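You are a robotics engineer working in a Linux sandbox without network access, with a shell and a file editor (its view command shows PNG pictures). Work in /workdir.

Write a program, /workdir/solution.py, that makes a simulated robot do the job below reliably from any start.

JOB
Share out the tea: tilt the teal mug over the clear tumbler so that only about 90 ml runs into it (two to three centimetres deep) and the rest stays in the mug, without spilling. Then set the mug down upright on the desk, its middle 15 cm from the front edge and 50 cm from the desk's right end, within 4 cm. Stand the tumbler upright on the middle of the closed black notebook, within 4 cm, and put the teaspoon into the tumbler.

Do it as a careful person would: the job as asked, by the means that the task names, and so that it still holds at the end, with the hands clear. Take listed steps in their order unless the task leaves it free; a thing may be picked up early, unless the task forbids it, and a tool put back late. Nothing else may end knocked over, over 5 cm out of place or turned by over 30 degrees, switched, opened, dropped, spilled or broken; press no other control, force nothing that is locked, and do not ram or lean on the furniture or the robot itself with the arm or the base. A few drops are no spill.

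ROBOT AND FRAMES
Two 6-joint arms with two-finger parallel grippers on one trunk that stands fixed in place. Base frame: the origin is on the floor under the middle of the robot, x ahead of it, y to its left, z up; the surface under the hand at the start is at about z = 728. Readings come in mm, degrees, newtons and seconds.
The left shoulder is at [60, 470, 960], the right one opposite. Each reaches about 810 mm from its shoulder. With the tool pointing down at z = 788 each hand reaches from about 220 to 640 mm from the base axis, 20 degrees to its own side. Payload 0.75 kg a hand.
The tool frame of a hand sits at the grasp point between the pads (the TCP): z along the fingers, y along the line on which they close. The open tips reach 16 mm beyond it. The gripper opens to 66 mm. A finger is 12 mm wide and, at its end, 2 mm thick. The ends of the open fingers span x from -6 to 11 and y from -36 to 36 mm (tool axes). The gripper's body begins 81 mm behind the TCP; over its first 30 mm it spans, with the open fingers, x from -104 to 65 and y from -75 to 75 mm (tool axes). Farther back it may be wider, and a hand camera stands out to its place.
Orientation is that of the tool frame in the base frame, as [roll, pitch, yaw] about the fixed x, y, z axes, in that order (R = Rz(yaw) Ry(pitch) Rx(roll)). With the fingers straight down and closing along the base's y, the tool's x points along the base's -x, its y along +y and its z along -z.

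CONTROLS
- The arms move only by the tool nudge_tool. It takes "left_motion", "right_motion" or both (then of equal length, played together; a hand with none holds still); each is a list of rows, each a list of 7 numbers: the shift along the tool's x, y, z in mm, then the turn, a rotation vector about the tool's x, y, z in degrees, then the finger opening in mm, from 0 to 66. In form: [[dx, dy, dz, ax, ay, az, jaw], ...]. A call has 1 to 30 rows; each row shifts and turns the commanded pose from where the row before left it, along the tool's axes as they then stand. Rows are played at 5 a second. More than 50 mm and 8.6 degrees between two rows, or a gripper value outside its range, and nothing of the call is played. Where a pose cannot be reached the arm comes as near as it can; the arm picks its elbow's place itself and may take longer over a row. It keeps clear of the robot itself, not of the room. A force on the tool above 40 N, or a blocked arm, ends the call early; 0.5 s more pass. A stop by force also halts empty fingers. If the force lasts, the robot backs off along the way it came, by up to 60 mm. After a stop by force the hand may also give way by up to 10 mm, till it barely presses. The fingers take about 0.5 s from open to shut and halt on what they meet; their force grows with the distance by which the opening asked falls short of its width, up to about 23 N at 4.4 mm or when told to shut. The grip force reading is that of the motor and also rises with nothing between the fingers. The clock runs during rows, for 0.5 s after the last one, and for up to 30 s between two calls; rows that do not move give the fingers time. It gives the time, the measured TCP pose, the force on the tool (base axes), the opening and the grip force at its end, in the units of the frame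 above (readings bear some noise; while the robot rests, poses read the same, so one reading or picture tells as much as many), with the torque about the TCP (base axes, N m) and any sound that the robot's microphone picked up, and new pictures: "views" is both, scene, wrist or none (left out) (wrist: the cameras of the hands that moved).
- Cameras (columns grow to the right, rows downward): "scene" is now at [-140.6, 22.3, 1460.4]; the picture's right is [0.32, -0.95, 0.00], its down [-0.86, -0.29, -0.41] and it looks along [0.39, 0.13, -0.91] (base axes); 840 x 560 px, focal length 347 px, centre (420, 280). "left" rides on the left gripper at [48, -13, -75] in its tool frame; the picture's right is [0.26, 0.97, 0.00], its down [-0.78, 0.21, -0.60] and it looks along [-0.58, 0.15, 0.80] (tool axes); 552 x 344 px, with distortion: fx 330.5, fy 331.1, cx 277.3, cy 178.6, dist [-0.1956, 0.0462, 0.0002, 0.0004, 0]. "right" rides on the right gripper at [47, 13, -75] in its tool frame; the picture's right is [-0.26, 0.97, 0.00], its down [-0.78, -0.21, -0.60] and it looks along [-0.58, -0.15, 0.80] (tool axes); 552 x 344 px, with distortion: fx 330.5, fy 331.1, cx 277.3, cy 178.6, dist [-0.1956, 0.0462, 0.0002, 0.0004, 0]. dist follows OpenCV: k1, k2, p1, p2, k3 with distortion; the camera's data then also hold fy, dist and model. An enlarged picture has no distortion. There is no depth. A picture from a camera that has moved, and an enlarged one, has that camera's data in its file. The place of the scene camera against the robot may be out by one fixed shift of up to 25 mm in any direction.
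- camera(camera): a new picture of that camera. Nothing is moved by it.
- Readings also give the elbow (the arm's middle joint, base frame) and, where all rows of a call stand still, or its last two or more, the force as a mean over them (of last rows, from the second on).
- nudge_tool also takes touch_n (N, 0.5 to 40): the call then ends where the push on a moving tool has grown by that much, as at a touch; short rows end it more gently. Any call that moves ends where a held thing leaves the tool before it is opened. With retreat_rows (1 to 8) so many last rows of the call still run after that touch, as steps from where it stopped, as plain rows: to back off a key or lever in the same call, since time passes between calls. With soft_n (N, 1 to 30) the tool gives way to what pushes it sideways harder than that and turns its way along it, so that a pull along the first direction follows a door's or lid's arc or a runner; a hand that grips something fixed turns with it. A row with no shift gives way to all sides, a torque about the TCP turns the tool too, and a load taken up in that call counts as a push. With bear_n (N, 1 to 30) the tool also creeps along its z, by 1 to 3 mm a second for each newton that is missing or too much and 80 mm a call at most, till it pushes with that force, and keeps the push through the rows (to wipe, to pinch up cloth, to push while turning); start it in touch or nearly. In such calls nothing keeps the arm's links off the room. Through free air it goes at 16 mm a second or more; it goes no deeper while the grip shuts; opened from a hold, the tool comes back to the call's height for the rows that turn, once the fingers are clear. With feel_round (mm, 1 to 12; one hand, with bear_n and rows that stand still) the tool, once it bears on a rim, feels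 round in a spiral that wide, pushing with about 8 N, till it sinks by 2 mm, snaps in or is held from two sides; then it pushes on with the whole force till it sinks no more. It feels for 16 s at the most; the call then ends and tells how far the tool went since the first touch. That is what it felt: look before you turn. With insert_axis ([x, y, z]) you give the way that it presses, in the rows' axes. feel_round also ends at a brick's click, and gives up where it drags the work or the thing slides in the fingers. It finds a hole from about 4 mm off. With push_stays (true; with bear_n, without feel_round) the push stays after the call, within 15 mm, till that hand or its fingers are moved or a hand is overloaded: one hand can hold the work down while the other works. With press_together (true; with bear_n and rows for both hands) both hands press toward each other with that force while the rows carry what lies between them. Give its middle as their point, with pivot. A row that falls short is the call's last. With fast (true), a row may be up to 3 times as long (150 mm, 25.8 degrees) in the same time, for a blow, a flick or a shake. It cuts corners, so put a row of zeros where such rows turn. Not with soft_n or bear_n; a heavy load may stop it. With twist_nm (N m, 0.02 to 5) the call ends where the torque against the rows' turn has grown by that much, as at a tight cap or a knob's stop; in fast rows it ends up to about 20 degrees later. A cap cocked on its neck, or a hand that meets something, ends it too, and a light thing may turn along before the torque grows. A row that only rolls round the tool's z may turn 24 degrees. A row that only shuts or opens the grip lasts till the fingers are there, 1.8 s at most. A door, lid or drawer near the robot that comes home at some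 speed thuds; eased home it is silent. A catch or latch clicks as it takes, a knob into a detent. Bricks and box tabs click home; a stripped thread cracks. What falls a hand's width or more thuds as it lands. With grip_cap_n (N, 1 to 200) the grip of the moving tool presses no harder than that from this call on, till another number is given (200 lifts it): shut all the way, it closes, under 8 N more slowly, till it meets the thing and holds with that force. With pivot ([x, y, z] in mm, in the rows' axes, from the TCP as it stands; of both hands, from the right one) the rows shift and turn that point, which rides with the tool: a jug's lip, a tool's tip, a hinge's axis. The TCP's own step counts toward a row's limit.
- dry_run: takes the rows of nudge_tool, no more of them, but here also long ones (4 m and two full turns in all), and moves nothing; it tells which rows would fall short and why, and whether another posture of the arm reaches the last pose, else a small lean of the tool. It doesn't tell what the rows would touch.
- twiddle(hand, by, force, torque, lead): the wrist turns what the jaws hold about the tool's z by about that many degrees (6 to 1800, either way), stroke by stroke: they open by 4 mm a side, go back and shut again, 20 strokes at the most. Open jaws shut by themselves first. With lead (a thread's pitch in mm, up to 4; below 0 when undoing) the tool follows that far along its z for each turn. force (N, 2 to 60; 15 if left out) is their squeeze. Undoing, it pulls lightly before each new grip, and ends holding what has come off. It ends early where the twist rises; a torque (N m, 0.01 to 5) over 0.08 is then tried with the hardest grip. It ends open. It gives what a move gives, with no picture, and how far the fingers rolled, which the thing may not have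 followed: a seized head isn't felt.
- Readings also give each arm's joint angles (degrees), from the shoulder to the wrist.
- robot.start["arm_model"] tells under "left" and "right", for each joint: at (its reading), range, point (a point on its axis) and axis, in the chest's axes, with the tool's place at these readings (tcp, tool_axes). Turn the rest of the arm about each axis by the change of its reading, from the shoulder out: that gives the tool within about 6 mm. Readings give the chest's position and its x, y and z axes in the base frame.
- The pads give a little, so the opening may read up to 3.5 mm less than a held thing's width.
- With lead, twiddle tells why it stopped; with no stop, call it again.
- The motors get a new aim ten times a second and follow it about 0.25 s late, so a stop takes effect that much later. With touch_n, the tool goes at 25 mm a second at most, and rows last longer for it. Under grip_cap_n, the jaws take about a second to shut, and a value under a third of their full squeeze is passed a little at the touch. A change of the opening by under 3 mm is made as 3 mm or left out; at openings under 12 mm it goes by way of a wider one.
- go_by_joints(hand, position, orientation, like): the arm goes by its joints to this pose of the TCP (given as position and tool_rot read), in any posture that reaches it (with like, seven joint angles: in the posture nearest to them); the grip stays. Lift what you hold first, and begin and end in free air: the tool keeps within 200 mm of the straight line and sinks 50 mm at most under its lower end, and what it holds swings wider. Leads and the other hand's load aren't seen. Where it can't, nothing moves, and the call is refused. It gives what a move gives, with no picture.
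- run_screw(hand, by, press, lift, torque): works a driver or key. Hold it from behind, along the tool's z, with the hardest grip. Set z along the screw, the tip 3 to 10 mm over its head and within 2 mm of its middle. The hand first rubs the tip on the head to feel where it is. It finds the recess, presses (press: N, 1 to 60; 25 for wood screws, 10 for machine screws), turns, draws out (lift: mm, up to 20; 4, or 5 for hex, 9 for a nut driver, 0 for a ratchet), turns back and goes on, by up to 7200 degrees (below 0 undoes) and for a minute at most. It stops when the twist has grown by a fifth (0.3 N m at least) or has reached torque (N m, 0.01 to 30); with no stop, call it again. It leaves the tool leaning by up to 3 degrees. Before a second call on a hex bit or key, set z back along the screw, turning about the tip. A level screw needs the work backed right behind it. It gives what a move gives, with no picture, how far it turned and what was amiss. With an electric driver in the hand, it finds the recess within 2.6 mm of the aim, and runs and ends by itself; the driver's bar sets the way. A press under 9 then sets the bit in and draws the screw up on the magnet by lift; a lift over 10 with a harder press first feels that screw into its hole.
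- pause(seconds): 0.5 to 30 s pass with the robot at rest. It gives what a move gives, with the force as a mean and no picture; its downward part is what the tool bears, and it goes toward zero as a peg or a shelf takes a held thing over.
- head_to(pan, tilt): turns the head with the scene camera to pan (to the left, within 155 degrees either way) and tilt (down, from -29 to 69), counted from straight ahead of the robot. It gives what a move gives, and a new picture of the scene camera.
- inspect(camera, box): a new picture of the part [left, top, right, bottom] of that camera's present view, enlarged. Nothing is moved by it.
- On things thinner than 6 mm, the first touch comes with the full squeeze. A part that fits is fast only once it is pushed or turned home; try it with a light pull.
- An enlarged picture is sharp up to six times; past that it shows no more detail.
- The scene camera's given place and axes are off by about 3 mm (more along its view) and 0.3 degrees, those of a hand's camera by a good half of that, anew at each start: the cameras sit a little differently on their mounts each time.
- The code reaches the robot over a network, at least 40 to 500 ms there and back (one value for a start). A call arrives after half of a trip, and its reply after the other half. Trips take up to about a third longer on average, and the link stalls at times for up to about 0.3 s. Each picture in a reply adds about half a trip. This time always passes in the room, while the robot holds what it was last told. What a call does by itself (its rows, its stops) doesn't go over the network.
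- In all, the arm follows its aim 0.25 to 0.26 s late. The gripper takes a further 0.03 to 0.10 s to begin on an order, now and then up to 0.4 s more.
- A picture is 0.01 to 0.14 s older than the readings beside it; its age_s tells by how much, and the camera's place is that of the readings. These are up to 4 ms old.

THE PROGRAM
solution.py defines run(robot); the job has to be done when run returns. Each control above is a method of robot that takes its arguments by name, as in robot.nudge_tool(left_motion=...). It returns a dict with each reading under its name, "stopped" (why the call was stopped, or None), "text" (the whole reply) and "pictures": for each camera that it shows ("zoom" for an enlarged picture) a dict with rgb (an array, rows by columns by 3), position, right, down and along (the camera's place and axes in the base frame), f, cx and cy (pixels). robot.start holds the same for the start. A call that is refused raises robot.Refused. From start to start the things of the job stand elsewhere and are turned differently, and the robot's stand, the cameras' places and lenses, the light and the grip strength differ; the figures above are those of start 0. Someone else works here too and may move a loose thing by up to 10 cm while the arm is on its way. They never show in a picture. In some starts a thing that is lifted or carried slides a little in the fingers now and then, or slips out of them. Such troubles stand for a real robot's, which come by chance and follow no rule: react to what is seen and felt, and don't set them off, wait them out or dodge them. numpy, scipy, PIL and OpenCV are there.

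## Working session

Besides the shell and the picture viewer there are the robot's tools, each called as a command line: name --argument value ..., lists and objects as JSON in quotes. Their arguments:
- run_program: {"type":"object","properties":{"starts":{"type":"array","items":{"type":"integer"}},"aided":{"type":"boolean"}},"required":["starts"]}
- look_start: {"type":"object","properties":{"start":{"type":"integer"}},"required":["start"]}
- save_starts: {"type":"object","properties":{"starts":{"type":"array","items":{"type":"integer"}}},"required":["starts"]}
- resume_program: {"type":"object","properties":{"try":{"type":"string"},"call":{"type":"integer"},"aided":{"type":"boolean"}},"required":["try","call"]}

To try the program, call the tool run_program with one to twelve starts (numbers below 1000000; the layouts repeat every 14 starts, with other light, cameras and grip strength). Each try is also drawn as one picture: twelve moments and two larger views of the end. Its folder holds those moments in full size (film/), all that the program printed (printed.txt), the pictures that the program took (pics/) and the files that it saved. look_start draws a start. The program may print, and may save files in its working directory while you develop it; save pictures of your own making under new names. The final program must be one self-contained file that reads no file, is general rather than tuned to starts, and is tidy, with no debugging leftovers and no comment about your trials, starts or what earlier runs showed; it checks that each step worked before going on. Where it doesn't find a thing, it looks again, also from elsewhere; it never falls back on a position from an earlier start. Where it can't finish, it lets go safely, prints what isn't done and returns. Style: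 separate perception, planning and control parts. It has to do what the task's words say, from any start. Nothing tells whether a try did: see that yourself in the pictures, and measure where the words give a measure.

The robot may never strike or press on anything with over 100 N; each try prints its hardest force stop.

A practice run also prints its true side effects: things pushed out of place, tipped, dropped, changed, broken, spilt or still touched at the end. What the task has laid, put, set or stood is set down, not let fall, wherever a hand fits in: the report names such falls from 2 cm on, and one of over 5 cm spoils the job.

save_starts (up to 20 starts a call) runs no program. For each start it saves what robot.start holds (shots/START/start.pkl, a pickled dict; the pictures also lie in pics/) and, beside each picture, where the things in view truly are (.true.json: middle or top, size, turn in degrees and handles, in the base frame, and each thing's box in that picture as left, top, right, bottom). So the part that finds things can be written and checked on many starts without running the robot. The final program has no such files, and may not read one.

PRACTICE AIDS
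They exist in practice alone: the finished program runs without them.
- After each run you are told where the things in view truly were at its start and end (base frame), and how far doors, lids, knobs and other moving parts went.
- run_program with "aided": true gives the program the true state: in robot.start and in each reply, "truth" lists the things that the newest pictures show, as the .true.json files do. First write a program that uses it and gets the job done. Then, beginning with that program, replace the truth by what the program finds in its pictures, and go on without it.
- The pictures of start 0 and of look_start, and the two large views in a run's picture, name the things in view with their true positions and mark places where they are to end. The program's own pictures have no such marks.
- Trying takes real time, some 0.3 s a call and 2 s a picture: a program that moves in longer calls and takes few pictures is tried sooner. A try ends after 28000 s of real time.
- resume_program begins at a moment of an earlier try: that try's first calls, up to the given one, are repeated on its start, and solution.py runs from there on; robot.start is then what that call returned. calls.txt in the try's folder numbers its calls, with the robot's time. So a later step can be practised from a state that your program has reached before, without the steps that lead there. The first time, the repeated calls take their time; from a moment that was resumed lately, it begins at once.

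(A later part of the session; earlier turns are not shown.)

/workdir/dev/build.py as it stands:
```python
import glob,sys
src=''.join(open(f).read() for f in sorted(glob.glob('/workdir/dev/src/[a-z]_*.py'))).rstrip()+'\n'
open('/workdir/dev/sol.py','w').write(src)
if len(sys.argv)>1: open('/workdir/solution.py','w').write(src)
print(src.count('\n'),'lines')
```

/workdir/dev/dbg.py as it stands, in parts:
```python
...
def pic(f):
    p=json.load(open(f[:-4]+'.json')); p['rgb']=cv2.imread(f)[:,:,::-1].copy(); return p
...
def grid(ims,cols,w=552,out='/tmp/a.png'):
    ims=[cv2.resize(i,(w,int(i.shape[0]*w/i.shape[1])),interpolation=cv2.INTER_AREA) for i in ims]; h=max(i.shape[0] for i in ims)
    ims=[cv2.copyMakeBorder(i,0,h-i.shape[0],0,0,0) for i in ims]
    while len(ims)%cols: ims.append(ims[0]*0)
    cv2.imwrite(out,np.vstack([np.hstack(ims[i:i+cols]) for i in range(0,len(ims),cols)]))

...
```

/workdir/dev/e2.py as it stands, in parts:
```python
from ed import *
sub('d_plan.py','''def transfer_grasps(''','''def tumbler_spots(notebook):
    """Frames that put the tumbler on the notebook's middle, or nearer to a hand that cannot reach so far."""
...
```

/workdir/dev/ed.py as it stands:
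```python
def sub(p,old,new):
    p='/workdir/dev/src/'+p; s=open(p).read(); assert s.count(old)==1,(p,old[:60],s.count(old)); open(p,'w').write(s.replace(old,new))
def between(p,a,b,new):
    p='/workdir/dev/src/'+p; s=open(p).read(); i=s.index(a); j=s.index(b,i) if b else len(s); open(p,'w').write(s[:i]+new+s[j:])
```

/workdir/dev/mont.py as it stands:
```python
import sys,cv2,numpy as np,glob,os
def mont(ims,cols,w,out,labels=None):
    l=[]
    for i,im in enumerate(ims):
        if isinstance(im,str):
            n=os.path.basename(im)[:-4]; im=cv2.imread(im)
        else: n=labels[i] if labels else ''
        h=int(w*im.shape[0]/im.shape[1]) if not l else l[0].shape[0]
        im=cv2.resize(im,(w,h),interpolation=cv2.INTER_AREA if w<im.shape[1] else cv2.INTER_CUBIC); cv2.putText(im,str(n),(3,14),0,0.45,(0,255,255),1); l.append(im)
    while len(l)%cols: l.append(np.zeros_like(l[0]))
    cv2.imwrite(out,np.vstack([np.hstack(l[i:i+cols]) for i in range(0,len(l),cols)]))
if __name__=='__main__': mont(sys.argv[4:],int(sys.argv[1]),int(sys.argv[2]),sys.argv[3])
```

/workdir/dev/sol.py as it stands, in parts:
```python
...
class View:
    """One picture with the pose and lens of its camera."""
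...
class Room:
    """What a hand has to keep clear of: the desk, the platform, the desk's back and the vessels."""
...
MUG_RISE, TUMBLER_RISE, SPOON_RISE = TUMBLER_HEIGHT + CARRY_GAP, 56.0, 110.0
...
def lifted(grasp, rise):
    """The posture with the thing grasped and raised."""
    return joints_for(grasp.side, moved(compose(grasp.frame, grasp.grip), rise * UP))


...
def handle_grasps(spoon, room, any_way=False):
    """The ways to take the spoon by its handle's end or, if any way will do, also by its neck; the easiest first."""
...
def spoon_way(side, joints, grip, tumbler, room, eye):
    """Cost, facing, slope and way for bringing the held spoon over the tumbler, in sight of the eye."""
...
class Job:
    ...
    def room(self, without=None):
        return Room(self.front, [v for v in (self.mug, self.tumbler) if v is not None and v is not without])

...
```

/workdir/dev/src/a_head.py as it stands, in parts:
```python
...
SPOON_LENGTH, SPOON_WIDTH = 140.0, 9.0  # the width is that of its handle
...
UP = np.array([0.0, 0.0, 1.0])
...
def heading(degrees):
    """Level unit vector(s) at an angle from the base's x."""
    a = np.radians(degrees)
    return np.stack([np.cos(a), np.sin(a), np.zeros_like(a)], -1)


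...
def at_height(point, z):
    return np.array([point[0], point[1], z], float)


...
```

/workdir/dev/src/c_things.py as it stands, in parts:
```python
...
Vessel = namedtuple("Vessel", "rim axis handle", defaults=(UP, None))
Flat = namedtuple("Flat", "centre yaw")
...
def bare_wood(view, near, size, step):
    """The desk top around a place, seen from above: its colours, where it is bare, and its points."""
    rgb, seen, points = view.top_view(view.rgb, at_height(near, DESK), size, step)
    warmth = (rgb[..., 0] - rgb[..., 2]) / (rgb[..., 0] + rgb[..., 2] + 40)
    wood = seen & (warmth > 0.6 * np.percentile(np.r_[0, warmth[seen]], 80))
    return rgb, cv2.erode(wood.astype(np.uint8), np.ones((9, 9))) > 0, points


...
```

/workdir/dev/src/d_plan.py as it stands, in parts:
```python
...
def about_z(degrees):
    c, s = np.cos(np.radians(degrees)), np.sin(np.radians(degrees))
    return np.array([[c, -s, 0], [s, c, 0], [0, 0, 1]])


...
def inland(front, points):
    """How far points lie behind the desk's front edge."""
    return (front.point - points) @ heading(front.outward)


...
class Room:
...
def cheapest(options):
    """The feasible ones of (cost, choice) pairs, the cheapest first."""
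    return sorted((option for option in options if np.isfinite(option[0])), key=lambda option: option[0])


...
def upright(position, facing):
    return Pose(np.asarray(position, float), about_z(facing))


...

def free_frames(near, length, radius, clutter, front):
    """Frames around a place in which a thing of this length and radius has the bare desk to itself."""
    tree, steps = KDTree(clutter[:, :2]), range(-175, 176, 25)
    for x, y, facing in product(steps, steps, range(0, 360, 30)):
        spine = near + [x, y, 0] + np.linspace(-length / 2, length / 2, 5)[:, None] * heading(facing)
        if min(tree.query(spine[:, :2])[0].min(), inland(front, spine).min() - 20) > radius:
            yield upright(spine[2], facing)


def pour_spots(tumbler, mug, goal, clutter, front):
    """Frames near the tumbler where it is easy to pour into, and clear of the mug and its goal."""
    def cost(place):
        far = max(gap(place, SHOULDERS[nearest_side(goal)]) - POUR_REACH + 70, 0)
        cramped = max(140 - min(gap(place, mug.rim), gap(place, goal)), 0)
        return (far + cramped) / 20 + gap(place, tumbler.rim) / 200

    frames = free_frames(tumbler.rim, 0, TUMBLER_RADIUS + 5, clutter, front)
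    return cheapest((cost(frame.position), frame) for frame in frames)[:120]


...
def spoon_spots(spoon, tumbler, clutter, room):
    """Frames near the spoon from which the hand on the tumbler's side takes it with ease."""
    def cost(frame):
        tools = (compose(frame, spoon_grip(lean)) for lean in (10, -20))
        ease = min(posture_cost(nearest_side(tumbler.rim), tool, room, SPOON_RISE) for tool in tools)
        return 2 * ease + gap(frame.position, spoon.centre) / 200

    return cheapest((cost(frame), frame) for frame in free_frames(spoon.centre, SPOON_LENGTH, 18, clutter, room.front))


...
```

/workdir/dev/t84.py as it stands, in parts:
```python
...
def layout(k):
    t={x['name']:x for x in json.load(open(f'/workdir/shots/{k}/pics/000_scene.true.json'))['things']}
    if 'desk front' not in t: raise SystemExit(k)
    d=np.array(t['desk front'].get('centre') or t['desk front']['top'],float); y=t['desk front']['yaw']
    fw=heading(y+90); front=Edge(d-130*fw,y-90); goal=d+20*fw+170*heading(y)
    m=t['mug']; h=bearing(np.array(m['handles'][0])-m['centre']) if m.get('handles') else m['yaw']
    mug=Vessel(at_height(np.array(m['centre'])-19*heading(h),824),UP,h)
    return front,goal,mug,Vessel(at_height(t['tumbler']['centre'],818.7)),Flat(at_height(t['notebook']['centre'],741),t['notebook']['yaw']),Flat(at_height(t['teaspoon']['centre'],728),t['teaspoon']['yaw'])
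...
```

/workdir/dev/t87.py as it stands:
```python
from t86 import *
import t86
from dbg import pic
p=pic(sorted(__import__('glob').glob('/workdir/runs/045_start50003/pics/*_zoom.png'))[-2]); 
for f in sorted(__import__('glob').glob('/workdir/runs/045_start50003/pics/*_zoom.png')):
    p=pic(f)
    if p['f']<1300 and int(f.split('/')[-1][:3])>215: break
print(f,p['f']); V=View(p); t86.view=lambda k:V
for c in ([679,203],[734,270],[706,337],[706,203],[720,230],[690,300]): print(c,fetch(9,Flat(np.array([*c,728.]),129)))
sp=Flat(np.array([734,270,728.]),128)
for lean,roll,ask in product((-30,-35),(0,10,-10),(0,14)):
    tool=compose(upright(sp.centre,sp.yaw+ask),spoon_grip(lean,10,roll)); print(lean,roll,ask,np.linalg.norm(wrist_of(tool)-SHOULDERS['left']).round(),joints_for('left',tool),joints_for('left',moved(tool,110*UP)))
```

```bash
cd /workdir/dev; cat t86.py; grep -n "def find_clutter" -A28 src/c_things.py; cat src/a_head.py; cat dbg.py; cat stub.py
```

```text
from t84 import *
import pickle
def view(k):
    p=pickle.load(open(f'/workdir/shots/{k}/start.pkl','rb'))['pictures']['scene']; return View(p,camera_shift(View(p)))
def fetch(k,p,nbshift=0):
    front,goal,mug,tum,nb,sp=layout(k); placed=Vessel(at_height(goal,824),UP,front.outward); t=Vessel(nb.centre+nbshift+90.7*UP); room=Room(front,[placed,t]); t0=time.time()
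    if spoon_grasps(p,t,room,eye): return 'direct'
    spots=spoon_spots(p,t,find_clutter(view(k),p.centre),room)
    G=transfer_grasps(handle_grasps(p,room,True),spots,room,SPOON_RISE)
    if not G: return f'NO FETCH spots {len(spots)} grasps {len(handle_grasps(p,room,True))}'
    g=G[0]; tool=compose(g.frame,g.grip); c,fr,way=set_down_way(g.side,lifted(g,SPOON_RISE),g.grip,spots,room,SPOON_RISE)
    q=Flat(fr.position,bearing(fr.axes[:,0])); D=spoon_grasps(q,t,room,eye)
    return f'fetch {g.side} bite {(g.grip.position+16*g.grip.axes[:,2])[0]:.0f} z-axis {g.grip.axes[:,2]*57} elbow {joints_for(g.side,tool)[2]:.0f} clear {room.clearance(tool):.0f} to {q.centre[:2]} yaw {q.yaw:.0f} cost {c:.1f} elbow {joints_for(g.side,compose(fr,g.grip))[2]:.0f} then direct {bool(D)} {time.time()-t0:.1f}s'
if __name__=='__main__':
    print(fetch(9,Flat(np.array([679,203,728.]),130)))
    for k,a in((9,0),(9,45),(9,315),(11,135),(11,225),(11,180)):
        sp=layout(k)[5]; p=Flat(sp.centre+95*heading(a),sp.yaw); print(k,a,p.centre[:2],fetch(k,p),flush=True)
    print(12,fetch(12,layout(12)[5],95*heading(90)))
    for k,a in((3,45),(12,0),(12,45),(12,90),(7,45)):
        front,goal,mug,tum,nb,sp=layout(k); t=Vessel(tum.rim+95*heading(a)); t0=time.time()
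        spots=pour_spots(t,mug,goal,find_clutter(view(k),t.rim),front); room=Room(front,[mug])
        G=transfer_grasps(rim_grasps(t,46,room,TUMBLER_RISE),spots,room,TUMBLER_RISE)
        if not G: print(k,a,'none',len(spots)); continue
        g=G[0]; c,fr,way=set_down_way(g.side,lifted(g,TUMBLER_RISE),g.grip,spots,room,TUMBLER_RISE); t2=Vessel(fr.position)
        print(k,a,t.rim,g.side,'to',fr.position,round(c,1),round(time.time()-t0,1),len(pour_grasps(mug,38,t2,goal,35,Room(front,[t2]),eye)))
384:def find_clutter(view, near):
385-    """The points around a place where the desk is not seen to be bare."""
386-    _, wood, points = bare_wood(view, near, (560, 560), 2.0)
387-    return points[~wood]
388-
389-
390-def wood_grain(view, near):
391-    """The bearing of the desk's grain, which runs along it, taken toward the robot's right."""
392-    rgb, wood, _ = bare_wood(view, near, (400, 700), 1.5)
393-    dx, dy = np.gradient(cv2.GaussianBlur(np.log(rgb.sum(-1) + 30), (0, 0), 1.5))
394-    slopes = (dx + 1j * dy)[wood]
395-    return float(np.degrees(np.angle((slopes ** 2 / (np.abs(slopes) ** 2 + 1e-5)).sum())) / 2 - 90)
396-
397-
398-def edge_lengths(view, centre, size, outward, desk_colour, beyond):
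399-    """For lines square to a bearing: over how many millimetres each has the desk on its inside only."""
400-    step, band = 2.0, 5
401-    rgb, seen, points = view.top_view(view.rgb, centre, size, step, outward)
402-    colour = np.log(rgb + 12) - np.log(desk_colour + 12)
403-    unlit = cv2.dilate((~seen | (rgb.max(-1) < 0.38 * desk_colour[0])).astype(np.uint8), np.ones((band, 1))) > 0
404-    tint = np.linalg.norm(colour - colour.mean(-1, keepdims=True), axis=-1)
405-    desk = ramp(tint, 0.24, 0.14) * ramp(colour.mean(-1), -0.45, -0.25) * ~unlit
406-    desk = ramp(cv2.blur(desk, (7, band)), 0.5, 0.9)
407-    colour, lasting = cv2.blur(colour, (3, band)), 1.0
408-    for rows in range(band + 1, band + 2 + int(beyond / step), band):
409-        change = ramp(np.linalg.norm(colour - np.roll(colour, -rows, 0), axis=-1), 0.15, 0.4)
410-        lasting = np.minimum(lasting, change * (1 - 0.8 * np.roll(desk, -rows, 0)))
411-    lengths = step * (desk * lasting * ~np.roll(unlit, -band - 1, 0)).sum(1)
412-    return lengths[:-rows], points[:-rows, points.shape[1] // 2] + (band + 1) / 2 * step * heading(outward)
"""Share out the tea: pour 90 ml from the mug into the tumbler, set the mug down at its
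place, stand the tumbler on the notebook and put the teaspoon into it.

Lengths are in millimetres, angles in degrees, volumes in millilitres, places in the base frame.
"""
from collections import Counter, namedtuple
from contextlib import suppress
from functools import cached_property
from itertools import product

import cv2
import numpy as np
from scipy.spatial import KDTree
from scipy.spatial.transform import Rotation

# The job
SHARE = 90.0
MUG_FROM_FRONT, MUG_FROM_END = 150.0, 500.0

# The desk and the black platform that carries the arms
DESK = 728.0
PLATFORM_TOP, PLATFORM_FRONT, PLATFORM_SIDE = 833.0, 179.0, 600.0

# The things
MUG_HEIGHT, MUG_RADIUS, MUG_BORE, MUG_DEPTH, HANDLE_REACH = 96.0, 38.4, 34.3, 87.0, 77.0
TUMBLER_HEIGHT, TUMBLER_RADIUS, TUMBLER_FOOT, TUMBLER_BORE, TUMBLER_DEPTH = 90.7, 38.6, 36.0, 33.3, 77.7
MUG_SECTION, TUMBLER_SECTION = np.pi * MUG_BORE ** 2 / 1000, np.pi * TUMBLER_BORE ** 2 / 1000
NOTEBOOK_LENGTH, NOTEBOOK_WIDTH, NOTEBOOK_THICKNESS = 210.0, 155.0, 13.0
SPOON_LENGTH, SPOON_WIDTH = 140.0, 9.0  # the width is that of its handle
BOWL = np.array([47.0, 0.0, 8.0])  # the middle of its bowl, from under its own middle

# A finger: its tip beyond the tool's origin, its middle and width along the tool's x, the slant of its edges
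FINGER_TIP, FINGER_MIDDLE, FINGER_WIDTH, FINGER_TAPER = 16.0, 2.5, 12.0, 15.0


# ======================================================================================
# Geometry
# ======================================================================================

UP = np.array([0.0, 0.0, 1.0])
Pose = namedtuple("Pose", "position axes")


def unit(v):
    v = np.asarray(v, float)
    return v / np.linalg.norm(v, axis=-1, keepdims=True)


def heading(degrees):
    """Level unit vector(s) at an angle from the base's x."""
    a = np.radians(degrees)
    return np.stack([np.cos(a), np.sin(a), np.zeros_like(a)], -1)


def bearing(v):
    return float(np.degrees(np.arctan2(v[1], v[0])))


def wrap(degrees):
    return (degrees + 180.0) % 360.0 - 180.0


def turn(vector):
    """Rotation matrix of a rotation vector."""
    return Rotation.from_rotvec(vector, degrees=True).as_matrix()


def turn_vector(matrix):
    return Rotation.from_matrix(matrix).as_rotvec(degrees=True)


def turn_onto(a, b):
    """The least rotation that takes unit vector a to b."""
    normal = np.cross(a, b)
    return turn(unit(normal + 1e-12) * np.degrees(np.arctan2(np.linalg.norm(normal), a @ b)))


def tilt_of(axis):
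    return float(np.degrees(np.arccos(np.clip(axis[2], -1, 1))))


def at_height(point, z):
    return np.array([point[0], point[1], z], float)


def gap(a, b):
    """Level distance between two points."""
    return float(np.hypot(a[0] - b[0], a[1] - b[1]))


def circle(centre, axis, radius, count=90):
    """Points of a circle and their outward directions."""
    outward = heading(np.linspace(0, 360, count, endpoint=False)) @ turn_onto(UP, axis).T
    return centre + radius * outward, outward


import sol,numpy as np,cv2,json,glob,pickle,time
from sol import *
from mont import mont
np.set_printoptions(precision=1,suppress=True,linewidth=200)
FITS=[]; MATCH=[]
_fo=sol.fit_outline; _bm=sol.best_match
def fo(view,outline,*a,**k):
    f=_fo(view,outline,*a,**k); FITS.append((view,outline,f)); return f
def bm(*a):
    m=_bm(*a); MATCH.append(m); return m
sol.fit_outline=fo; sol.best_match=bm
def last():
    "best fit since last call"
    b=max(FITS,key=lambda e:e[2].quality); FITS.clear(); return b
def draw(e,crop=0,z=1):
    view,outline,f=e
    im=cv2.resize(view.rgb[:,:,::-1].astype(np.uint8),None,fx=z,fy=z,interpolation=cv2.INTER_CUBIC)
    U=np.concatenate([contour_pixels(view,c)[0] for c in outline(f.params)])
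    for u in U:
        if view.shows(u): cv2.circle(im,tuple(np.round(((u+.5)*z-.5)*16).astype(int)),14,(0,255,0),-1,cv2.LINE_AA,4)
    if crop:
        c=((U.min(0)+U.max(0))/2*z).astype(int); im=cv2.getRectSubPix(im,(crop,crop),(float(c[0]),float(c[1])))
    cv2.putText(im,'%.2f'%f.quality,(3,im.shape[0]-5),0,0.5,(0,255,255),1)
    return im
def pic(f):
    p=json.load(open(f[:-4]+'.json')); p['rgb']=cv2.imread(f)[:,:,::-1].copy(); return p
def trace(run):
    d=pickle.load(open(f'/workdir/runs/{run}/trace.pkl','rb')); return {n:(name,r) for n,name,r in d['calls']},d['views']
def reading(C,n,side):
    while side+'_position' not in C[n][1]: n-=1
    r=C[n][1]; return Pose(np.array(r[side+'_position'],float),Rotation.from_euler('xyz',r[side+'_tool_rot'],degrees=True).as_matrix()),r[side+'_width']
def truth(C,n,name):
    while n>0:
        for t in C[n][1].get('truth') or []:
            if t['name']==name: return t
        n-=1
def toolview(C,n,side):
    v=View(C[n][1]['pictures'][side]); t,w=reading(C,n,side)
    v.position=t.axes.T@(v.position-t.position); v.axes=v.axes@t.axes; return v,w
def handview(C,n,side):
    v=View(C[n][1]['pictures'][side]); t,w=reading(C,n,side)
    for sign in (-1,1): v.blocked|=v.silhouette(t.position+((FINGER+[0,w/2,0])*[1,sign,1])@t.axes.T)
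    return v,t,w
def drawm(e,**k):
    im=draw(e,**k); c,_=cv2.findContours(e[0].blocked,cv2.RETR_LIST,cv2.CHAIN_APPROX_SIMPLE); cv2.drawContours(im,c,-1,(0,0,255),1); return im
def grid(ims,cols,w=552,out='/tmp/a.png'):
    ims=[cv2.resize(i,(w,int(i.shape[0]*w/i.shape[1])),interpolation=cv2.INTER_AREA) for i in ims]; h=max(i.shape[0] for i in ims)
    ims=[cv2.copyMakeBorder(i,0,h-i.shape[0],0,0,0) for i in ims]
    while len(ims)%cols: ims.append(ims[0]*0)
    cv2.imwrite(out,np.vstack([np.hstack(ims[i:i+cols]) for i in range(0,len(ims),cols)]))

def headview(C,V,n):
    p=list(C[n][1]['pictures'].values())[0]; return View(p,V[n]-np.array(p['position']))
import sys
sys.path.insert(0,'/workdir/dev')
from tracer import run
```

```bash
cd /workdir/dev; cat t84.py | head -40; sed -n 360,388p src/c_things.py; cat tracer.py; ls /workdir/runs/045_start50003/pics | tail -40 | tr '\n' ' '; cat /workdir/runs/045_start50003/printed.txt
```

```text
from sol import *
import sol,json,sys,time
np.set_printoptions(precision=0,suppress=True)
eye=np.array([-140,15,1462.])
def layout(k):
    t={x['name']:x for x in json.load(open(f'/workdir/shots/{k}/pics/000_scene.true.json'))['things']}
    if 'desk front' not in t: raise SystemExit(k)
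    d=np.array(t['desk front'].get('centre') or t['desk front']['top'],float); y=t['desk front']['yaw']
    fw=heading(y+90); front=Edge(d-130*fw,y-90); goal=d+20*fw+170*heading(y)
    m=t['mug']; h=bearing(np.array(m['handles'][0])-m['centre']) if m.get('handles') else m['yaw']
    mug=Vessel(at_height(np.array(m['centre'])-19*heading(h),824),UP,h)
    return front,goal,mug,Vessel(at_height(t['tumbler']['centre'],818.7)),Flat(at_height(t['notebook']['centre'],741),t['notebook']['yaw']),Flat(at_height(t['teaspoon']['centre'],728),t['teaspoon']['yaw'])
def inland(front,p): return (front.point-p)@heading(front.outward)
def beside(nb,p):
    a,b,_=np.abs((p-nb.centre)@about_z(nb.yaw)); return max(a-105,b-77)
if __name__=='__main__':
  what=sys.argv[1].split(',')
  for k in range(14):
    front,goal,mug,tum,nb,sp=layout(k); placed=Vessel(at_height(goal,824),UP,front.outward); t0=time.time()
    out={}
    for a in range(0,360,45):
        s=95*heading(a)
        if 'spoon' in what:
            p=Flat(sp.centre+s,sp.yaw); ends=[p.centre+x*heading(p.yaw) for x in(-70,0,70)]
            if 20<inland(front,p.centre) and max(inland(front,e) for e in ends)<310 and min(beside(nb,e) for e in ends)>0:
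                t=Vessel(nb.centre+90.7*UP); out.setdefault('spoon',[]).append((a,bool(spoon_grasps(p,t,Room(front,[placed,t]),eye))))
        if 'notebook' in what:
            n=Flat(nb.centre+s,nb.yaw)
            if 60<inland(front,n.centre)<230 and beside(n,tum.rim)>36:
                room=Room(front,[placed]); G=transfer_grasps(tum,44,tumbler_spots(tum,n,front),room,TUMBLER_RISE); ok=bool(G)
                if ok:
                    g=G[0]; fr=set_down_way(g.side,lifted(g,TUMBLER_RISE),g.grip,tumbler_spots(tum,n,front),room,TUMBLER_RISE)[1]
                    if gap(fr.position,n.centre)>20:
                        t2=Vessel(fr.position); ok=bool(transfer_grasps(t2,44,tumbler_spots(t2,n,front),room,TUMBLER_RISE))
                t=Vessel(n.centre+90.7*UP)
                out.setdefault('notebook',[]).append((a,ok)); out.setdefault('nb-spoon',[]).append((a,bool(spoon_grasps(sp,t,Room(front,[placed,t]),eye))))
        for name in('mug','tumbler'):
            if name in what:
                m,t=(mug._replace(rim=mug.rim+s),tum) if name=='mug' else (mug,Vessel(tum.rim+s)); p=m.rim if name=='mug' else t.rim
                if 40<inland(front,p)<275 and gap(m.rim,t.rim)>85 and gap(m.rim+60*heading(m.handle),t.rim)>55 and beside(nb,p)>36 and p[0]>222:
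        templates = (bowl_template(view, bowl, axes @ turn([90 * on_its_side * way, 0, 0])) for way in (-1, 1))
        return np.max([correlate(changed, body) - np.max([correlate(changed, strip) for strip in strips], 0)
                       for body, strips in templates], 0)[70:-70, 70:-70]

    score, place, _ = best_match(scorer, range(-20, 21, 10), points[70:-70, 70:-70])
    return place - bowl if score > 0.3 else None


def spoon_shows_in(view, tumbler, before, tumbler_before):
    """Whether something has come to stand in the tumbler's tea since an earlier picture."""
    surface, surface_before = (vessel.rim - 0.55 * TUMBLER_HEIGHT * UP for vessel in (tumbler, tumbler_before))
    changed, points = changes(view, before, surface, (120, 120), surface_before)
    inside = np.linalg.norm(points - surface, axis=-1) < TUMBLER_BORE - 3
    return cv2.erode(changed, np.ones((2, 2)))[inside].sum() > 30


def bare_wood(view, near, size, step):
    """The desk top around a place, seen from above: its colours, where it is bare, and its points."""
    rgb, seen, points = view.top_view(view.rgb, at_height(near, DESK), size, step)
    warmth = (rgb[..., 0] - rgb[..., 2]) / (rgb[..., 0] + rgb[..., 2] + 40)
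    wood = seen & (warmth > 0.6 * np.percentile(np.r_[0, warmth[seen]], 80))
    return rgb, cv2.erode(wood.astype(np.uint8), np.ones((9, 9))) > 0, points


def find_clutter(view, near):
    """The points around a place where the desk is not seen to be bare."""
    _, wood, points = bare_wood(view, near, (560, 560), 2.0)
    return points[~wood]

"""dev wrapper: logs perception results and arm moves to log.txt"""
import sol,numpy as np,traceback,time,pickle,os
np.set_printoptions(precision=1,suppress=True,linewidth=220)
F=None; ST={'call':0,'truth':{},'depth':0}
def log(*a): print(*a,file=F,flush=True)
def fmt(x):
    if isinstance(x,tuple) and hasattr(x,'_fields'):
        if isinstance(x,sol.Vessel): return f"rim{x.rim} tilt {sol.tilt_of(x.axis):.1f}@{sol.bearing(x.axis):.0f} h{x.handle if x.handle is None else round(x.handle)}"
        if isinstance(x,sol.Flat): return f"{x.centre} yaw {x.yaw:.0f}"
        if isinstance(x,sol.Edge): return f"{x.point} out {x.outward:.1f}"
        if isinstance(x,sol.Grasp): return f"{x.side} face {sol.bearing(x.frame.axes[:,0]):.0f} lean {np.degrees(np.arcsin(sol.compose(x.frame,x.grip).axes[2,0])):.0f}"
    if isinstance(x,float): return f"{x:.1f}"
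    return str(x)
Q=[];M=[]
def install():
    fo=sol.fit_outline; bm=sol.best_match
    def f1(*a,**k): r=fo(*a,**k); Q.append(r.quality); return r
    def f2(*a): r=bm(*a); M.append(r[0]); return r
    sol.fit_outline=f1; sol.best_match=f2
    def wrapf(name):
        f=getattr(sol,name)
        def g(*a,**k):
            Q.clear(); M.clear(); r=f(*a,**k)
            log(f"  [{ST['call']}] {name}: {fmt(r)} q={max(Q) if Q else 0:.2f}"+(f" m={M[-1]:.2f}" if M else '')+(f" pic={getattr(a[0],'tag','')}" if isinstance(a[0],sol.View) else '')); return r
        setattr(sol,name,g)
    for n in 'camera_shift find_mug find_held_mug tea_in_mug tea_in_tumbler find_tumbler find_tumbler_on find_rim find_gripped_mug find_held_spoon spoon_shows_in find_notebook find_spoon search_spoon find_edge'.split():
        if hasattr(sol,n): wrapf(n)
    ch=sol.Job.choose
    def choose(s,t,g):
        r=ch(s,t,g); log('  choose',t,len(g),fmt(r)); return r
    sol.Job.choose=choose
    vi=sol.View.__init__
    def vinit(s,p,*a): vi(s,p,*a); s.tag=ST['call']; ST['views'].append((ST['call'],s.position.copy()))
    sol.View.__init__=vinit
    fl=sol.Arm.follow
    def follow(s,P,*a,**k):
        try: fl(s,P,*a,**k)
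        finally:
            w=sol.tool_pose(s.side,P[-1]); log(f"  [{ST['call']}] {s.side[0]} n={len(P)} at {s.tool.position} err {s.tool.position-w.position} w={s.width} f={s.support} t={ST['clock']:.0f}")
    sol.Arm.follow=follow
    for n,f in list(vars(sol.Job).items()):
        if callable(f) and n in 'share_tea pour stand_mug move_mug move_tumbler put_spoon take_spoon take_vessel check_load stand put_back recover sight_mug locate_goal'.split():
            def mk(n,f):
                def g(s,*a,**k):
                    if n not in('check_load','sight_mug'): log(f"{n} [{ST['call']}]",TR())
                    try: r=f(s,*a,**k)
                    except sol.Mishap as e: log('MISHAP in',n,e); raise
                    if n=='check_load' and s.load: log('  grip',s.load.grip.position,s.load.grip.axes[:,2]*57.3,'drift',s.load.drift)
                    if n=='sight_mug': log('  sighted grip',s.load.grip.position,s.load.grip.axes[:,2]*57.3,'drift',s.load.drift)
                    if n=='locate_goal': log('  goal',s.goal)
                    return r
                return g
            setattr(sol.Job,n,mk(n,f))
def TR():
    return ' '.join(f"{k[:3]}{t['centre']}/{t.get('yaw')}/{t.get('tilt')}" for k,t in ST['truth'].items())
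class Spy:
    def __init__(s,robot): s.r=robot; s.start=robot.start; s.Refused=robot.Refused
    def __getattr__(s,n):
        f=getattr(s.r,n)
        def g(**k):
            r=f(**k); ST['call']+=1; ST['clock']=r.get('clock',0)
            for t in r.get('truth') or []:
                if t['name'] in('mug','tumbler','notebook','teaspoon'): ST['truth'][t['name']]=t
            ST['all'].append((ST['call'],n,{a:b for a,b in r.items()}))
            if r.get('stopped'): log('STOPPED',r['stopped'],'|',r['clock'])
            return r
        return g
def run(robot):
    global F
    F=open('log.txt','w'); ST['views']=[]; ST['all']=[]; ST['clock']=0; install()
    if robot.start.get('clock',0)>100:
        sv=sol.Job.survey
        def survey(s):
            sv(s); s.in_tumbler=90.; s.in_mug=45.; s.locate_notebook(); s.locate_tumbler()
        sol.Job.survey=survey
    try: sol.run(Spy(robot))
    except Exception: log(traceback.format_exc()); print(traceback.format_exc()[-300:])
    finally: pickle.dump(dict(calls=ST['all'],views=dict(ST['views'])),open('trace.pkl','wb'))
302_zoom.json 302_zoom.png 303_zoom.json 303_zoom.png 304_zoom.json 304_zoom.png 305_zoom.json 305_zoom.png 307_left.json 307_left.png 311_right.json 311_right.png 314_left.json 314_left.png 316_zoom.json 316_zoom.png 317_zoom.json 317_zoom.png 318_zoom.json 318_zoom.png 319_zoom.json 319_zoom.png 320_zoom.json 320_zoom.png 321_zoom.json 321_zoom.png 323_zoom.json 323_zoom.png 324_zoom.json 324_zoom.png 325_zoom.json 325_zoom.png 326_zoom.json 326_zoom.png 327_zoom.json 327_zoom.png 328_zoom.json 328_zoom.png 329_zoom.json 329_zoom.png The tumbler holds 80 ml.
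While putting the teaspoon into the tumbler: the teaspoon is not where it was.
While putting the teaspoon into the tumbler: no hand can move the teaspoon as it needs to.
While putting the teaspoon into the tumbler: no hand can move the teaspoon as it needs to.
While putting the teaspoon into the tumbler: the teaspoon is not to be found.
While putting the teaspoon into the tumbler: no hand can move the teaspoon as it needs to.
While putting the teaspoon into the tumbler: no hand can move the teaspoon as it needs to.
While putting the teaspoon into the tumbler: no hand can move the teaspoon as it needs to.
While putting the teaspoon into the tumbler: no hand can move the teaspoon as it needs to.
While putting the teaspoon into the tumbler: no hand can move the teaspoon as it needs to.
While putting the teaspoon into the tumbler: no hand can move the teaspoon as it needs to.
While putting the teaspoon into the tumbler: no hand can move the teaspoon as it needs to.
While putting the teaspoon into the tumbler: no hand can move the teaspoon as it needs to.
While putting the teaspoon into the tumbler: no hand can move the teaspoon as it needs to.
While putting the teaspoon into the tumbler: no hand can move the teaspoon as it needs to.
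While putting the teaspoon into the tumbler: no hand can move the teaspoon as it needs to.
Not done: putting the teaspoon into the tumbler
```

```bash
cd /workdir/dev; python build.py; cat > t88.py <<'E'
from t86 import *
import t86,glob
from dbg import pic
for f in sorted(glob.glob('/workdir/runs/045_start50003/pics/*_zoom.png')):
    p=pic(f)
    if p['f']<1300 and int(f.split('/')[-1][:3])>215: break
print(f,p['f']); V=View(p)
c=np.array([679,203,728.])
rgb,wood,pts=bare_wood(V,c,(560,560),2.0)
im=rgb[:,:,::-1].astype(np.uint8).copy(); im2=im.copy(); im2[~wood]=(im2[~wood]*0.5+np.array([0,0,127])).astype(np.uint8)
print(pts[0,0],pts[0,-1],pts[-1,0])
grid([p['rgb'][:,:,::-1].copy(),im,im2],3,560)
E
python t88.py
```

```text
1862 lines
/workdir/runs/045_start50003/pics/217_zoom.png 1075.0
[399. -77. 728.] [399. 483. 728.] [959. -77. 728.]Traceback (most recent call last):
  File "/workdir/dev/t88.py", line 12, in <module>
    grid([p['rgb'][:,:,::-1].copy(),im,im2],3,560)
    ^^^^
NameError: name 'grid' is not defined
```

```bash
cd /workdir/dev; sed -i 's/from dbg import pic/from dbg import pic,grid/' t88.py; python t88.py
```

```text
/workdir/runs/045_start50003/pics/217_zoom.png 1075.0
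[399. -77. 728.] [399. 483. 728.] [959. -77. 728.]
```

View /tmp/a.png

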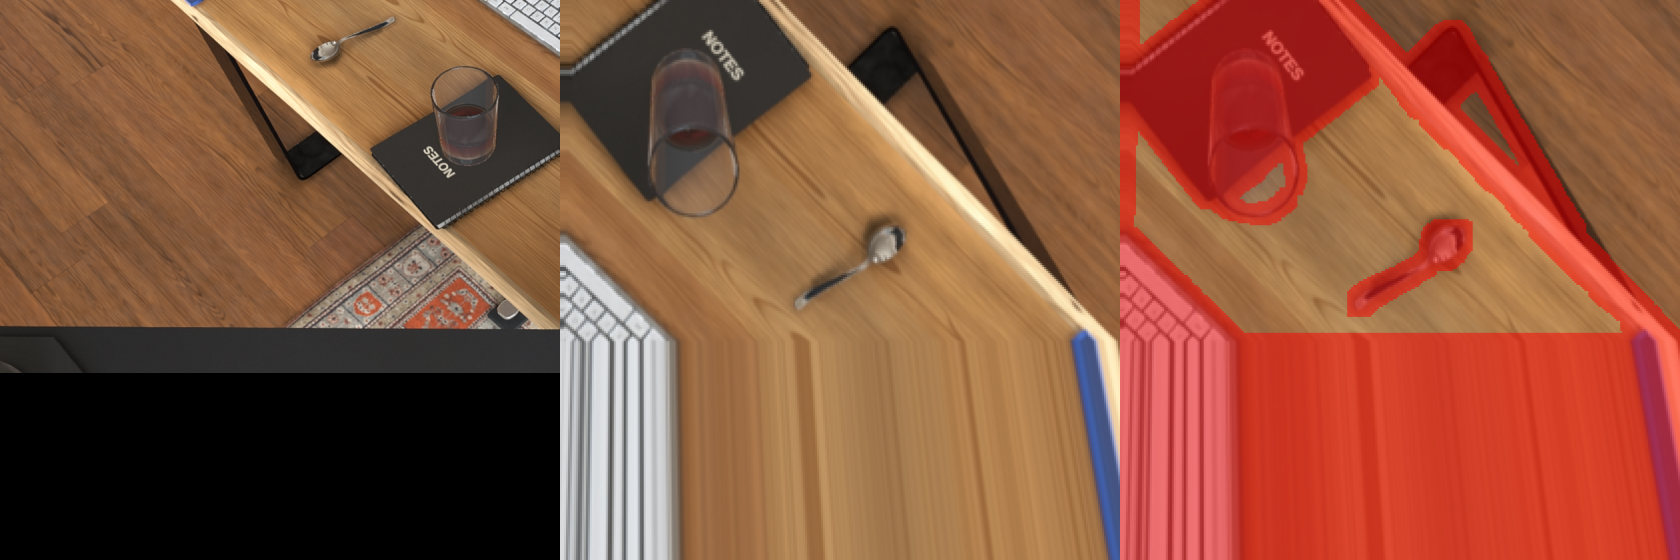

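```bash
cd /workdir/dev; cat > e4.py <<'E'
from ed import *
between('d_plan.py','def free_frames','def pour_spots','''def free_frames(near, length, radius, clutter, front):
    """Frames around a place in which a thing of this length and radius has the bare desk to itself."""
    tree, steps = KDTree(clutter[:, :2]), range(-180, 181, 20)
    for x, y, facing in product(steps, steps, range(0, 360, 20)):
        spine = near + [x, y, 0] + np.linspace(-length / 2, length / 2, 9)[:, None] * heading(facing)
        if min(tree.query(spine[:, :2])[0].min(), inland(front, spine).min() - 20) > radius:
            yield upright(spine[4], facing)


''')
sub('d_plan.py','''    return cheapest((cost(frame), frame) for frame in free_frames(spoon.centre, SPOON_LENGTH, 18, clutter, room.front))
''','''    along, across, _ = np.abs((clutter - spoon.centre) @ about_z(spoon.yaw)).T
    others = clutter[(along > SPOON_LENGTH / 2 + 20) | (across > 35)]
    return cheapest((cost(frame), frame) for frame in free_frames(spoon.centre, SPOON_LENGTH, 8, others, room.front))
''')
E
cat ed.py; python e4.py; python build.py; python t87.py
```

```text
def sub(p,old,new):
    p='/workdir/dev/src/'+p; s=open(p).read(); assert s.count(old)==1,(p,old[:60],s.count(old)); open(p,'w').write(s.replace(old,new))
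def between(p,a,b,new):
    p='/workdir/dev/src/'+p; s=open(p).read(); i=s.index(a); j=s.index(b,i) if b else len(s); open(p,'w').write(s[:i]+new+s[j:])
1864 lines
/workdir/runs/045_start50003/pics/217_zoom.png 1075.0
[679, 203] fetch left bite 10 z-axis [-19.5 -18.3 -50.3] elbow 51 clear 19 to [579. 223.] yaw 40 cost 1.7 elbow 57 then direct False 4.6s
[734, 270] NO FETCH spots 38 grasps 0
[706, 337] fetch left bite 10 z-axis [-24.1  -9.  -50.9] elbow 55 clear 20 to [586. 157.] yaw 120 cost 5.0 elbow 77 then direct True 1.3s
[706, 203] fetch left bite 10 z-axis [-28.5  -8.6 -48.6] elbow 45 clear 8 to [566. 203.] yaw 60 cost 4.8 elbow 57 then direct True 1.6s
[720, 230] fetch left bite 10 z-axis [-32.7   0.  -46.7] elbow 46 clear 7 to [580. 150.] yaw 140 cost 5.5 elbow 86 then direct True 1.5s
[690, 300] fetch left bite 10 z-axis [-24.1  -9.  -50.9] elbow 60 clear 20 to [570. 200.] yaw 60 cost 5.3 elbow 57 then direct True 3.1s
-30 0 0 612.0 None None
-30 0 14 597.0 None [ -12.4   63.5   29.4  -14.4   60.4 -150.2]
-30 10 0 635.0 None None
-30 10 14 611.0 None None
-30 -10 0 591.0 None [ -12.4   60.8   34.8  -14.2   55.8 -132.8]
-30 -10 14 583.0 None [ -15.2   57.4   41.4   -4.1   49.9 -152.8]
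-35 0 0 602.0 None [  -9.1   66.7   25.   -25.8   63.7 -130.6]
-35 0 14 583.0 None [ -11.7   57.7   42.8  -19.7   49.1 -144.8]
-35 10 0 623.0 None None
-35 10 14 597.0 None [  -9.    63.9   30.6  -27.6   60.4 -145.8]
-35 -10 0 581.0 None [ -11.3   57.    44.1  -21.1   47.6 -126.2]
-35 -10 14 570.0 [ -14.5   64.7   50.8  -11.7   29.2 -144.9] [ -14.5   53.6   50.8   -8.8   40.1 -148.4]
```

```bash
cd /workdir/dev; cat > t89.py <<'E'
from t86 import *
front,goal,mug,tum,nb,sp=layout(9); placed=Vessel(at_height(goal,824),UP,front.outward); t=Vessel(nb.centre+90.7*UP); room=Room(front,[placed,t])
print(front,nb,sp)
for c,y in (([579,223],40),([566,203],60),([579,223],20),([560,200],0),([560,200],-40)):
    q=Flat(np.array([*c,728.]),y); print(c,y)
    for cost,g in handle_grasps(q,room)[:12]:
        t0=time.time(); j=lifted(g,SPOON_RISE); w=spoon_way(g.side,j,g.grip,t,room,eye)
        print('  ',round(cost,2),g.side,g.grip.axes[:,2]*57,j,w and (round(w[0],2),w[1],w[2]),round(time.time()-t0,2))
E
python t89.py
```

```text
Edge(point=array([286.,  -3., 728.]), outward=-225.0) Flat(centre=array([483.,  35., 741.]), yaw=38.0) Flat(centre=array([639., 270., 728.]), yaw=128.0)
[579, 223] 40
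   0.25 left [ 10.   0. -56.] [-32.  46.  58.  10.  73. -75.] None 0.17
   0.43 left [ 19.   0. -54.] [-36.  44.  63.  21.  69. -83.] None 0.15
   0.61 left [ 10.   0. -56.] [-32.  44.  62.  10.  70. -68.] None 0.16
   0.78 left [  0.   0. -57.] [-29.  49.  52.   0.  79. -69.] None 0.17
   0.93 left [ 19.   0. -54.] [-36.  41.  68.  21.  64. -77.] None 0.14
   0.94 left [ 19.   0. -54.] [-36.  47.  57.  21.  74. -89.] None 0.16
   1.0 left [ 10.   0. -56.] [-33.  48.  54.  10.  76. -82.] None 0.17
   1.11 left [  0.   0. -57.] [-29.  48.  54.   0.  78. -62.] None 0.15
   1.47 left [  0.   0. -57.] [-29.  50.  49.   0.  80. -76.] None 0.18
   1.77 left [-10.   0. -56.] [-25.  54.  43.  -9.  87. -64.] None 0.15
   1.99 left [ 10.   0. -56.] [-32.  42.  65.   9.  68. -61.] None 0.14
   2.22 left [ 19.   0. -54.] [-35.  39.  73.  20.  60. -70.] None 0.13
[566, 203] 60
   1.4 left [  0.   0. -57.] [-31.  53.  45.   0.  82. -91.] (0.0, np.int64(90), 76) 0.07
   1.43 left [ 10.   0. -56.] [-35.  51.  49.  10.  80. -90.] None 0.16
   1.47 left [ 10.   0. -56.] [-35.  53.  44.  10.  84. -96.] (0.0, np.int64(90), 76) 0.07
   1.48 left [-10.   0. -56.] [-28.  53.  45. -10.  82. -86.] (np.float64(0.13), np.int64(90), 68) 0.07
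   1.6 left [  0.   0. -57.] [-31.  51.  48.   0.  81. -84.] None 0.18
   1.77 left [-19.   0. -54.] [-24.  54.  45. -20.  84. -81.] (0.53, np.int64(90), 54) 0.06
   1.84 left [-19.   0. -54.] [-24.  53.  48. -20.  80. -87.] (0.53, np.int64(90), 54) 0.06
   1.95 left [-10.   0. -56.] [-28.  53.  46. -10.  81. -93.] (np.float64(0.13), np.int64(90), 68) 0.07
   2.0 left [-10.   0. -56.] [-28.  53.  45. -10.  84. -79.] (np.float64(0.13), np.int64(105), 68) 0.07
   2.01 left [-24.   0. -52.] [-22.  53.  48. -25.  80. -84.] (1.19, np.int64(90), 54) 0.06
   2.02 left [ 19.   0. -54.] [-39.  51.  50.  20.  80. -95.] None 0.15
   2.21 left [-24.   0. -52.] [-22.  55.  44. -25.  85. -79.] (1.19, np.int64(90), 54) 0.06
[579, 223] 20
   0.0 left [ 10.   0. -56.] [-31.  41.  67.   9.  66. -54.] None 0.13
   0.11 left [ 19.   0. -54.] [-34.  37.  76.  19.  56. -64.] None 0.13
   0.41 left [  0.   0. -57.] [-28.  46.  57.   0.  77. -48.] None 0.12
   0.49 left [ 10.   0. -56.] [-30.  40.  70.   8.  63. -46.] None 0.13
   0.53 left [ 10.   0. -56.] [-32.  42.  65.   9.  68. -62.] None 0.15
   0.59 left [ 19.   0. -54.] [-33.  35.  80.  18.  53. -56.] None 0.2
   0.78 left [ 19.   0. -54.] [-35.  39.  72.  20.  61. -71.] None 0.24
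   0.83 left [  0.   0. -57.] [-28.  46.  58.   0.  76. -41.] None 0.2
   1.0 left [  0.   0. -57.] [-28.  47.  55.   0.  77. -55.] None 0.24
   1.83 left [-10.   0. -56.] [-25.  54.  42.  -7.  90. -45.] None 0.18
   1.96 left [ 10.   0. -56.] [-30.  38.  72.   7.  62. -38.] None 0.21
   2.06 left [ 19.   0. -54.] [-32.  34.  83.  16.  49. -47.] None 0.22
[560, 200] 0
   0.0 left [ 10.   0. -56.] [-32.  37.  75.   6.  60. -35.] None 0.22
   0.1 left [ 19.   0. -54.] [-35.  32.  86.  15.  47. -44.] None 0.23
   0.17 left [  0.   0. -57.] [-30.  43.  63.   0.  74. -30.] None 0.21
   0.49 left [ 10.   0. -56.] [-31.  36.  77.   5.  58. -27.] None 0.22
   0.49 left [ 10.   0. -56.] [-33.  38.  73.   7.  61. -43.] None 0.22
   0.59 left [ 19.   0. -54.] [-33.  31.  88.  13.  44. -34.] None 0.23
   0.59 left [ 19.   0. -54.] [-36.  33.  83.  18.  50. -53.] None 0.23
   0.64 left [  0.   0. -57.] [-30.  43.  64.   0.  74. -23.] None 0.18
   0.69 left [  0.   0. -57.] [-31.  44.  62.   0.  74. -38.] None 0.19
   1.36 left [-10.   0. -56.] [-28.  52.  46.  -5.  90. -28.] None 0.15
   1.84 left [-10.   0. -56.] [-28.  52.  47.  -6.  89. -35.] None 0.16
   1.86 left [-10.   0. -56.] [-28.  52.  46.  -4.  91. -21.] None 0.16
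[560, 200] -40
   0.0 left [ 10.   0. -56.] [-27.  35.  78.  -3.  57.  15.] None 0.24
   0.1 left [ 19.   0. -54.] [-26.  30.  90.  -7.  42.  19.] None 0.24
   0.13 left [  0.   0. -57.] [-28.  42.  64.  -0.  73.  12.] None 0.23
   0.49 left [ 10.   0. -56.] [-26.  36.  77.  -4.  58.  23.] None 0.26
   0.49 left [ 10.   0. -56.] [-28.  35.  79.  -1.  57.   6.] None 0.23
   0.59 left [ 19.   0. -54.] [-24.  30.  88. -11.  43.  30.] None 0.15
   0.59 left [ 19.   0. -54.] [-27.  29.  90.  -3.  41.   8.] None 0.13
   0.62 left [  0.   0. -57.] [-28.  42.  65.  -0.  73.   5.] None 0.12
   0.63 left [  0.   0. -57.] [-27.  43.  64.  -0.  73.  20.] None 0.13
   1.38 left [-10.   0. -56.] [-28.  52.  46.   2.  91.  11.] None 0.1
   1.86 left [-10.   0. -56.] [-28.  52.  46.   3.  91.  18.] None 0.1
   1.87 left [-10.   0. -56.] [-28.  52.  46.   1.  91.   5.] None 0.1
```

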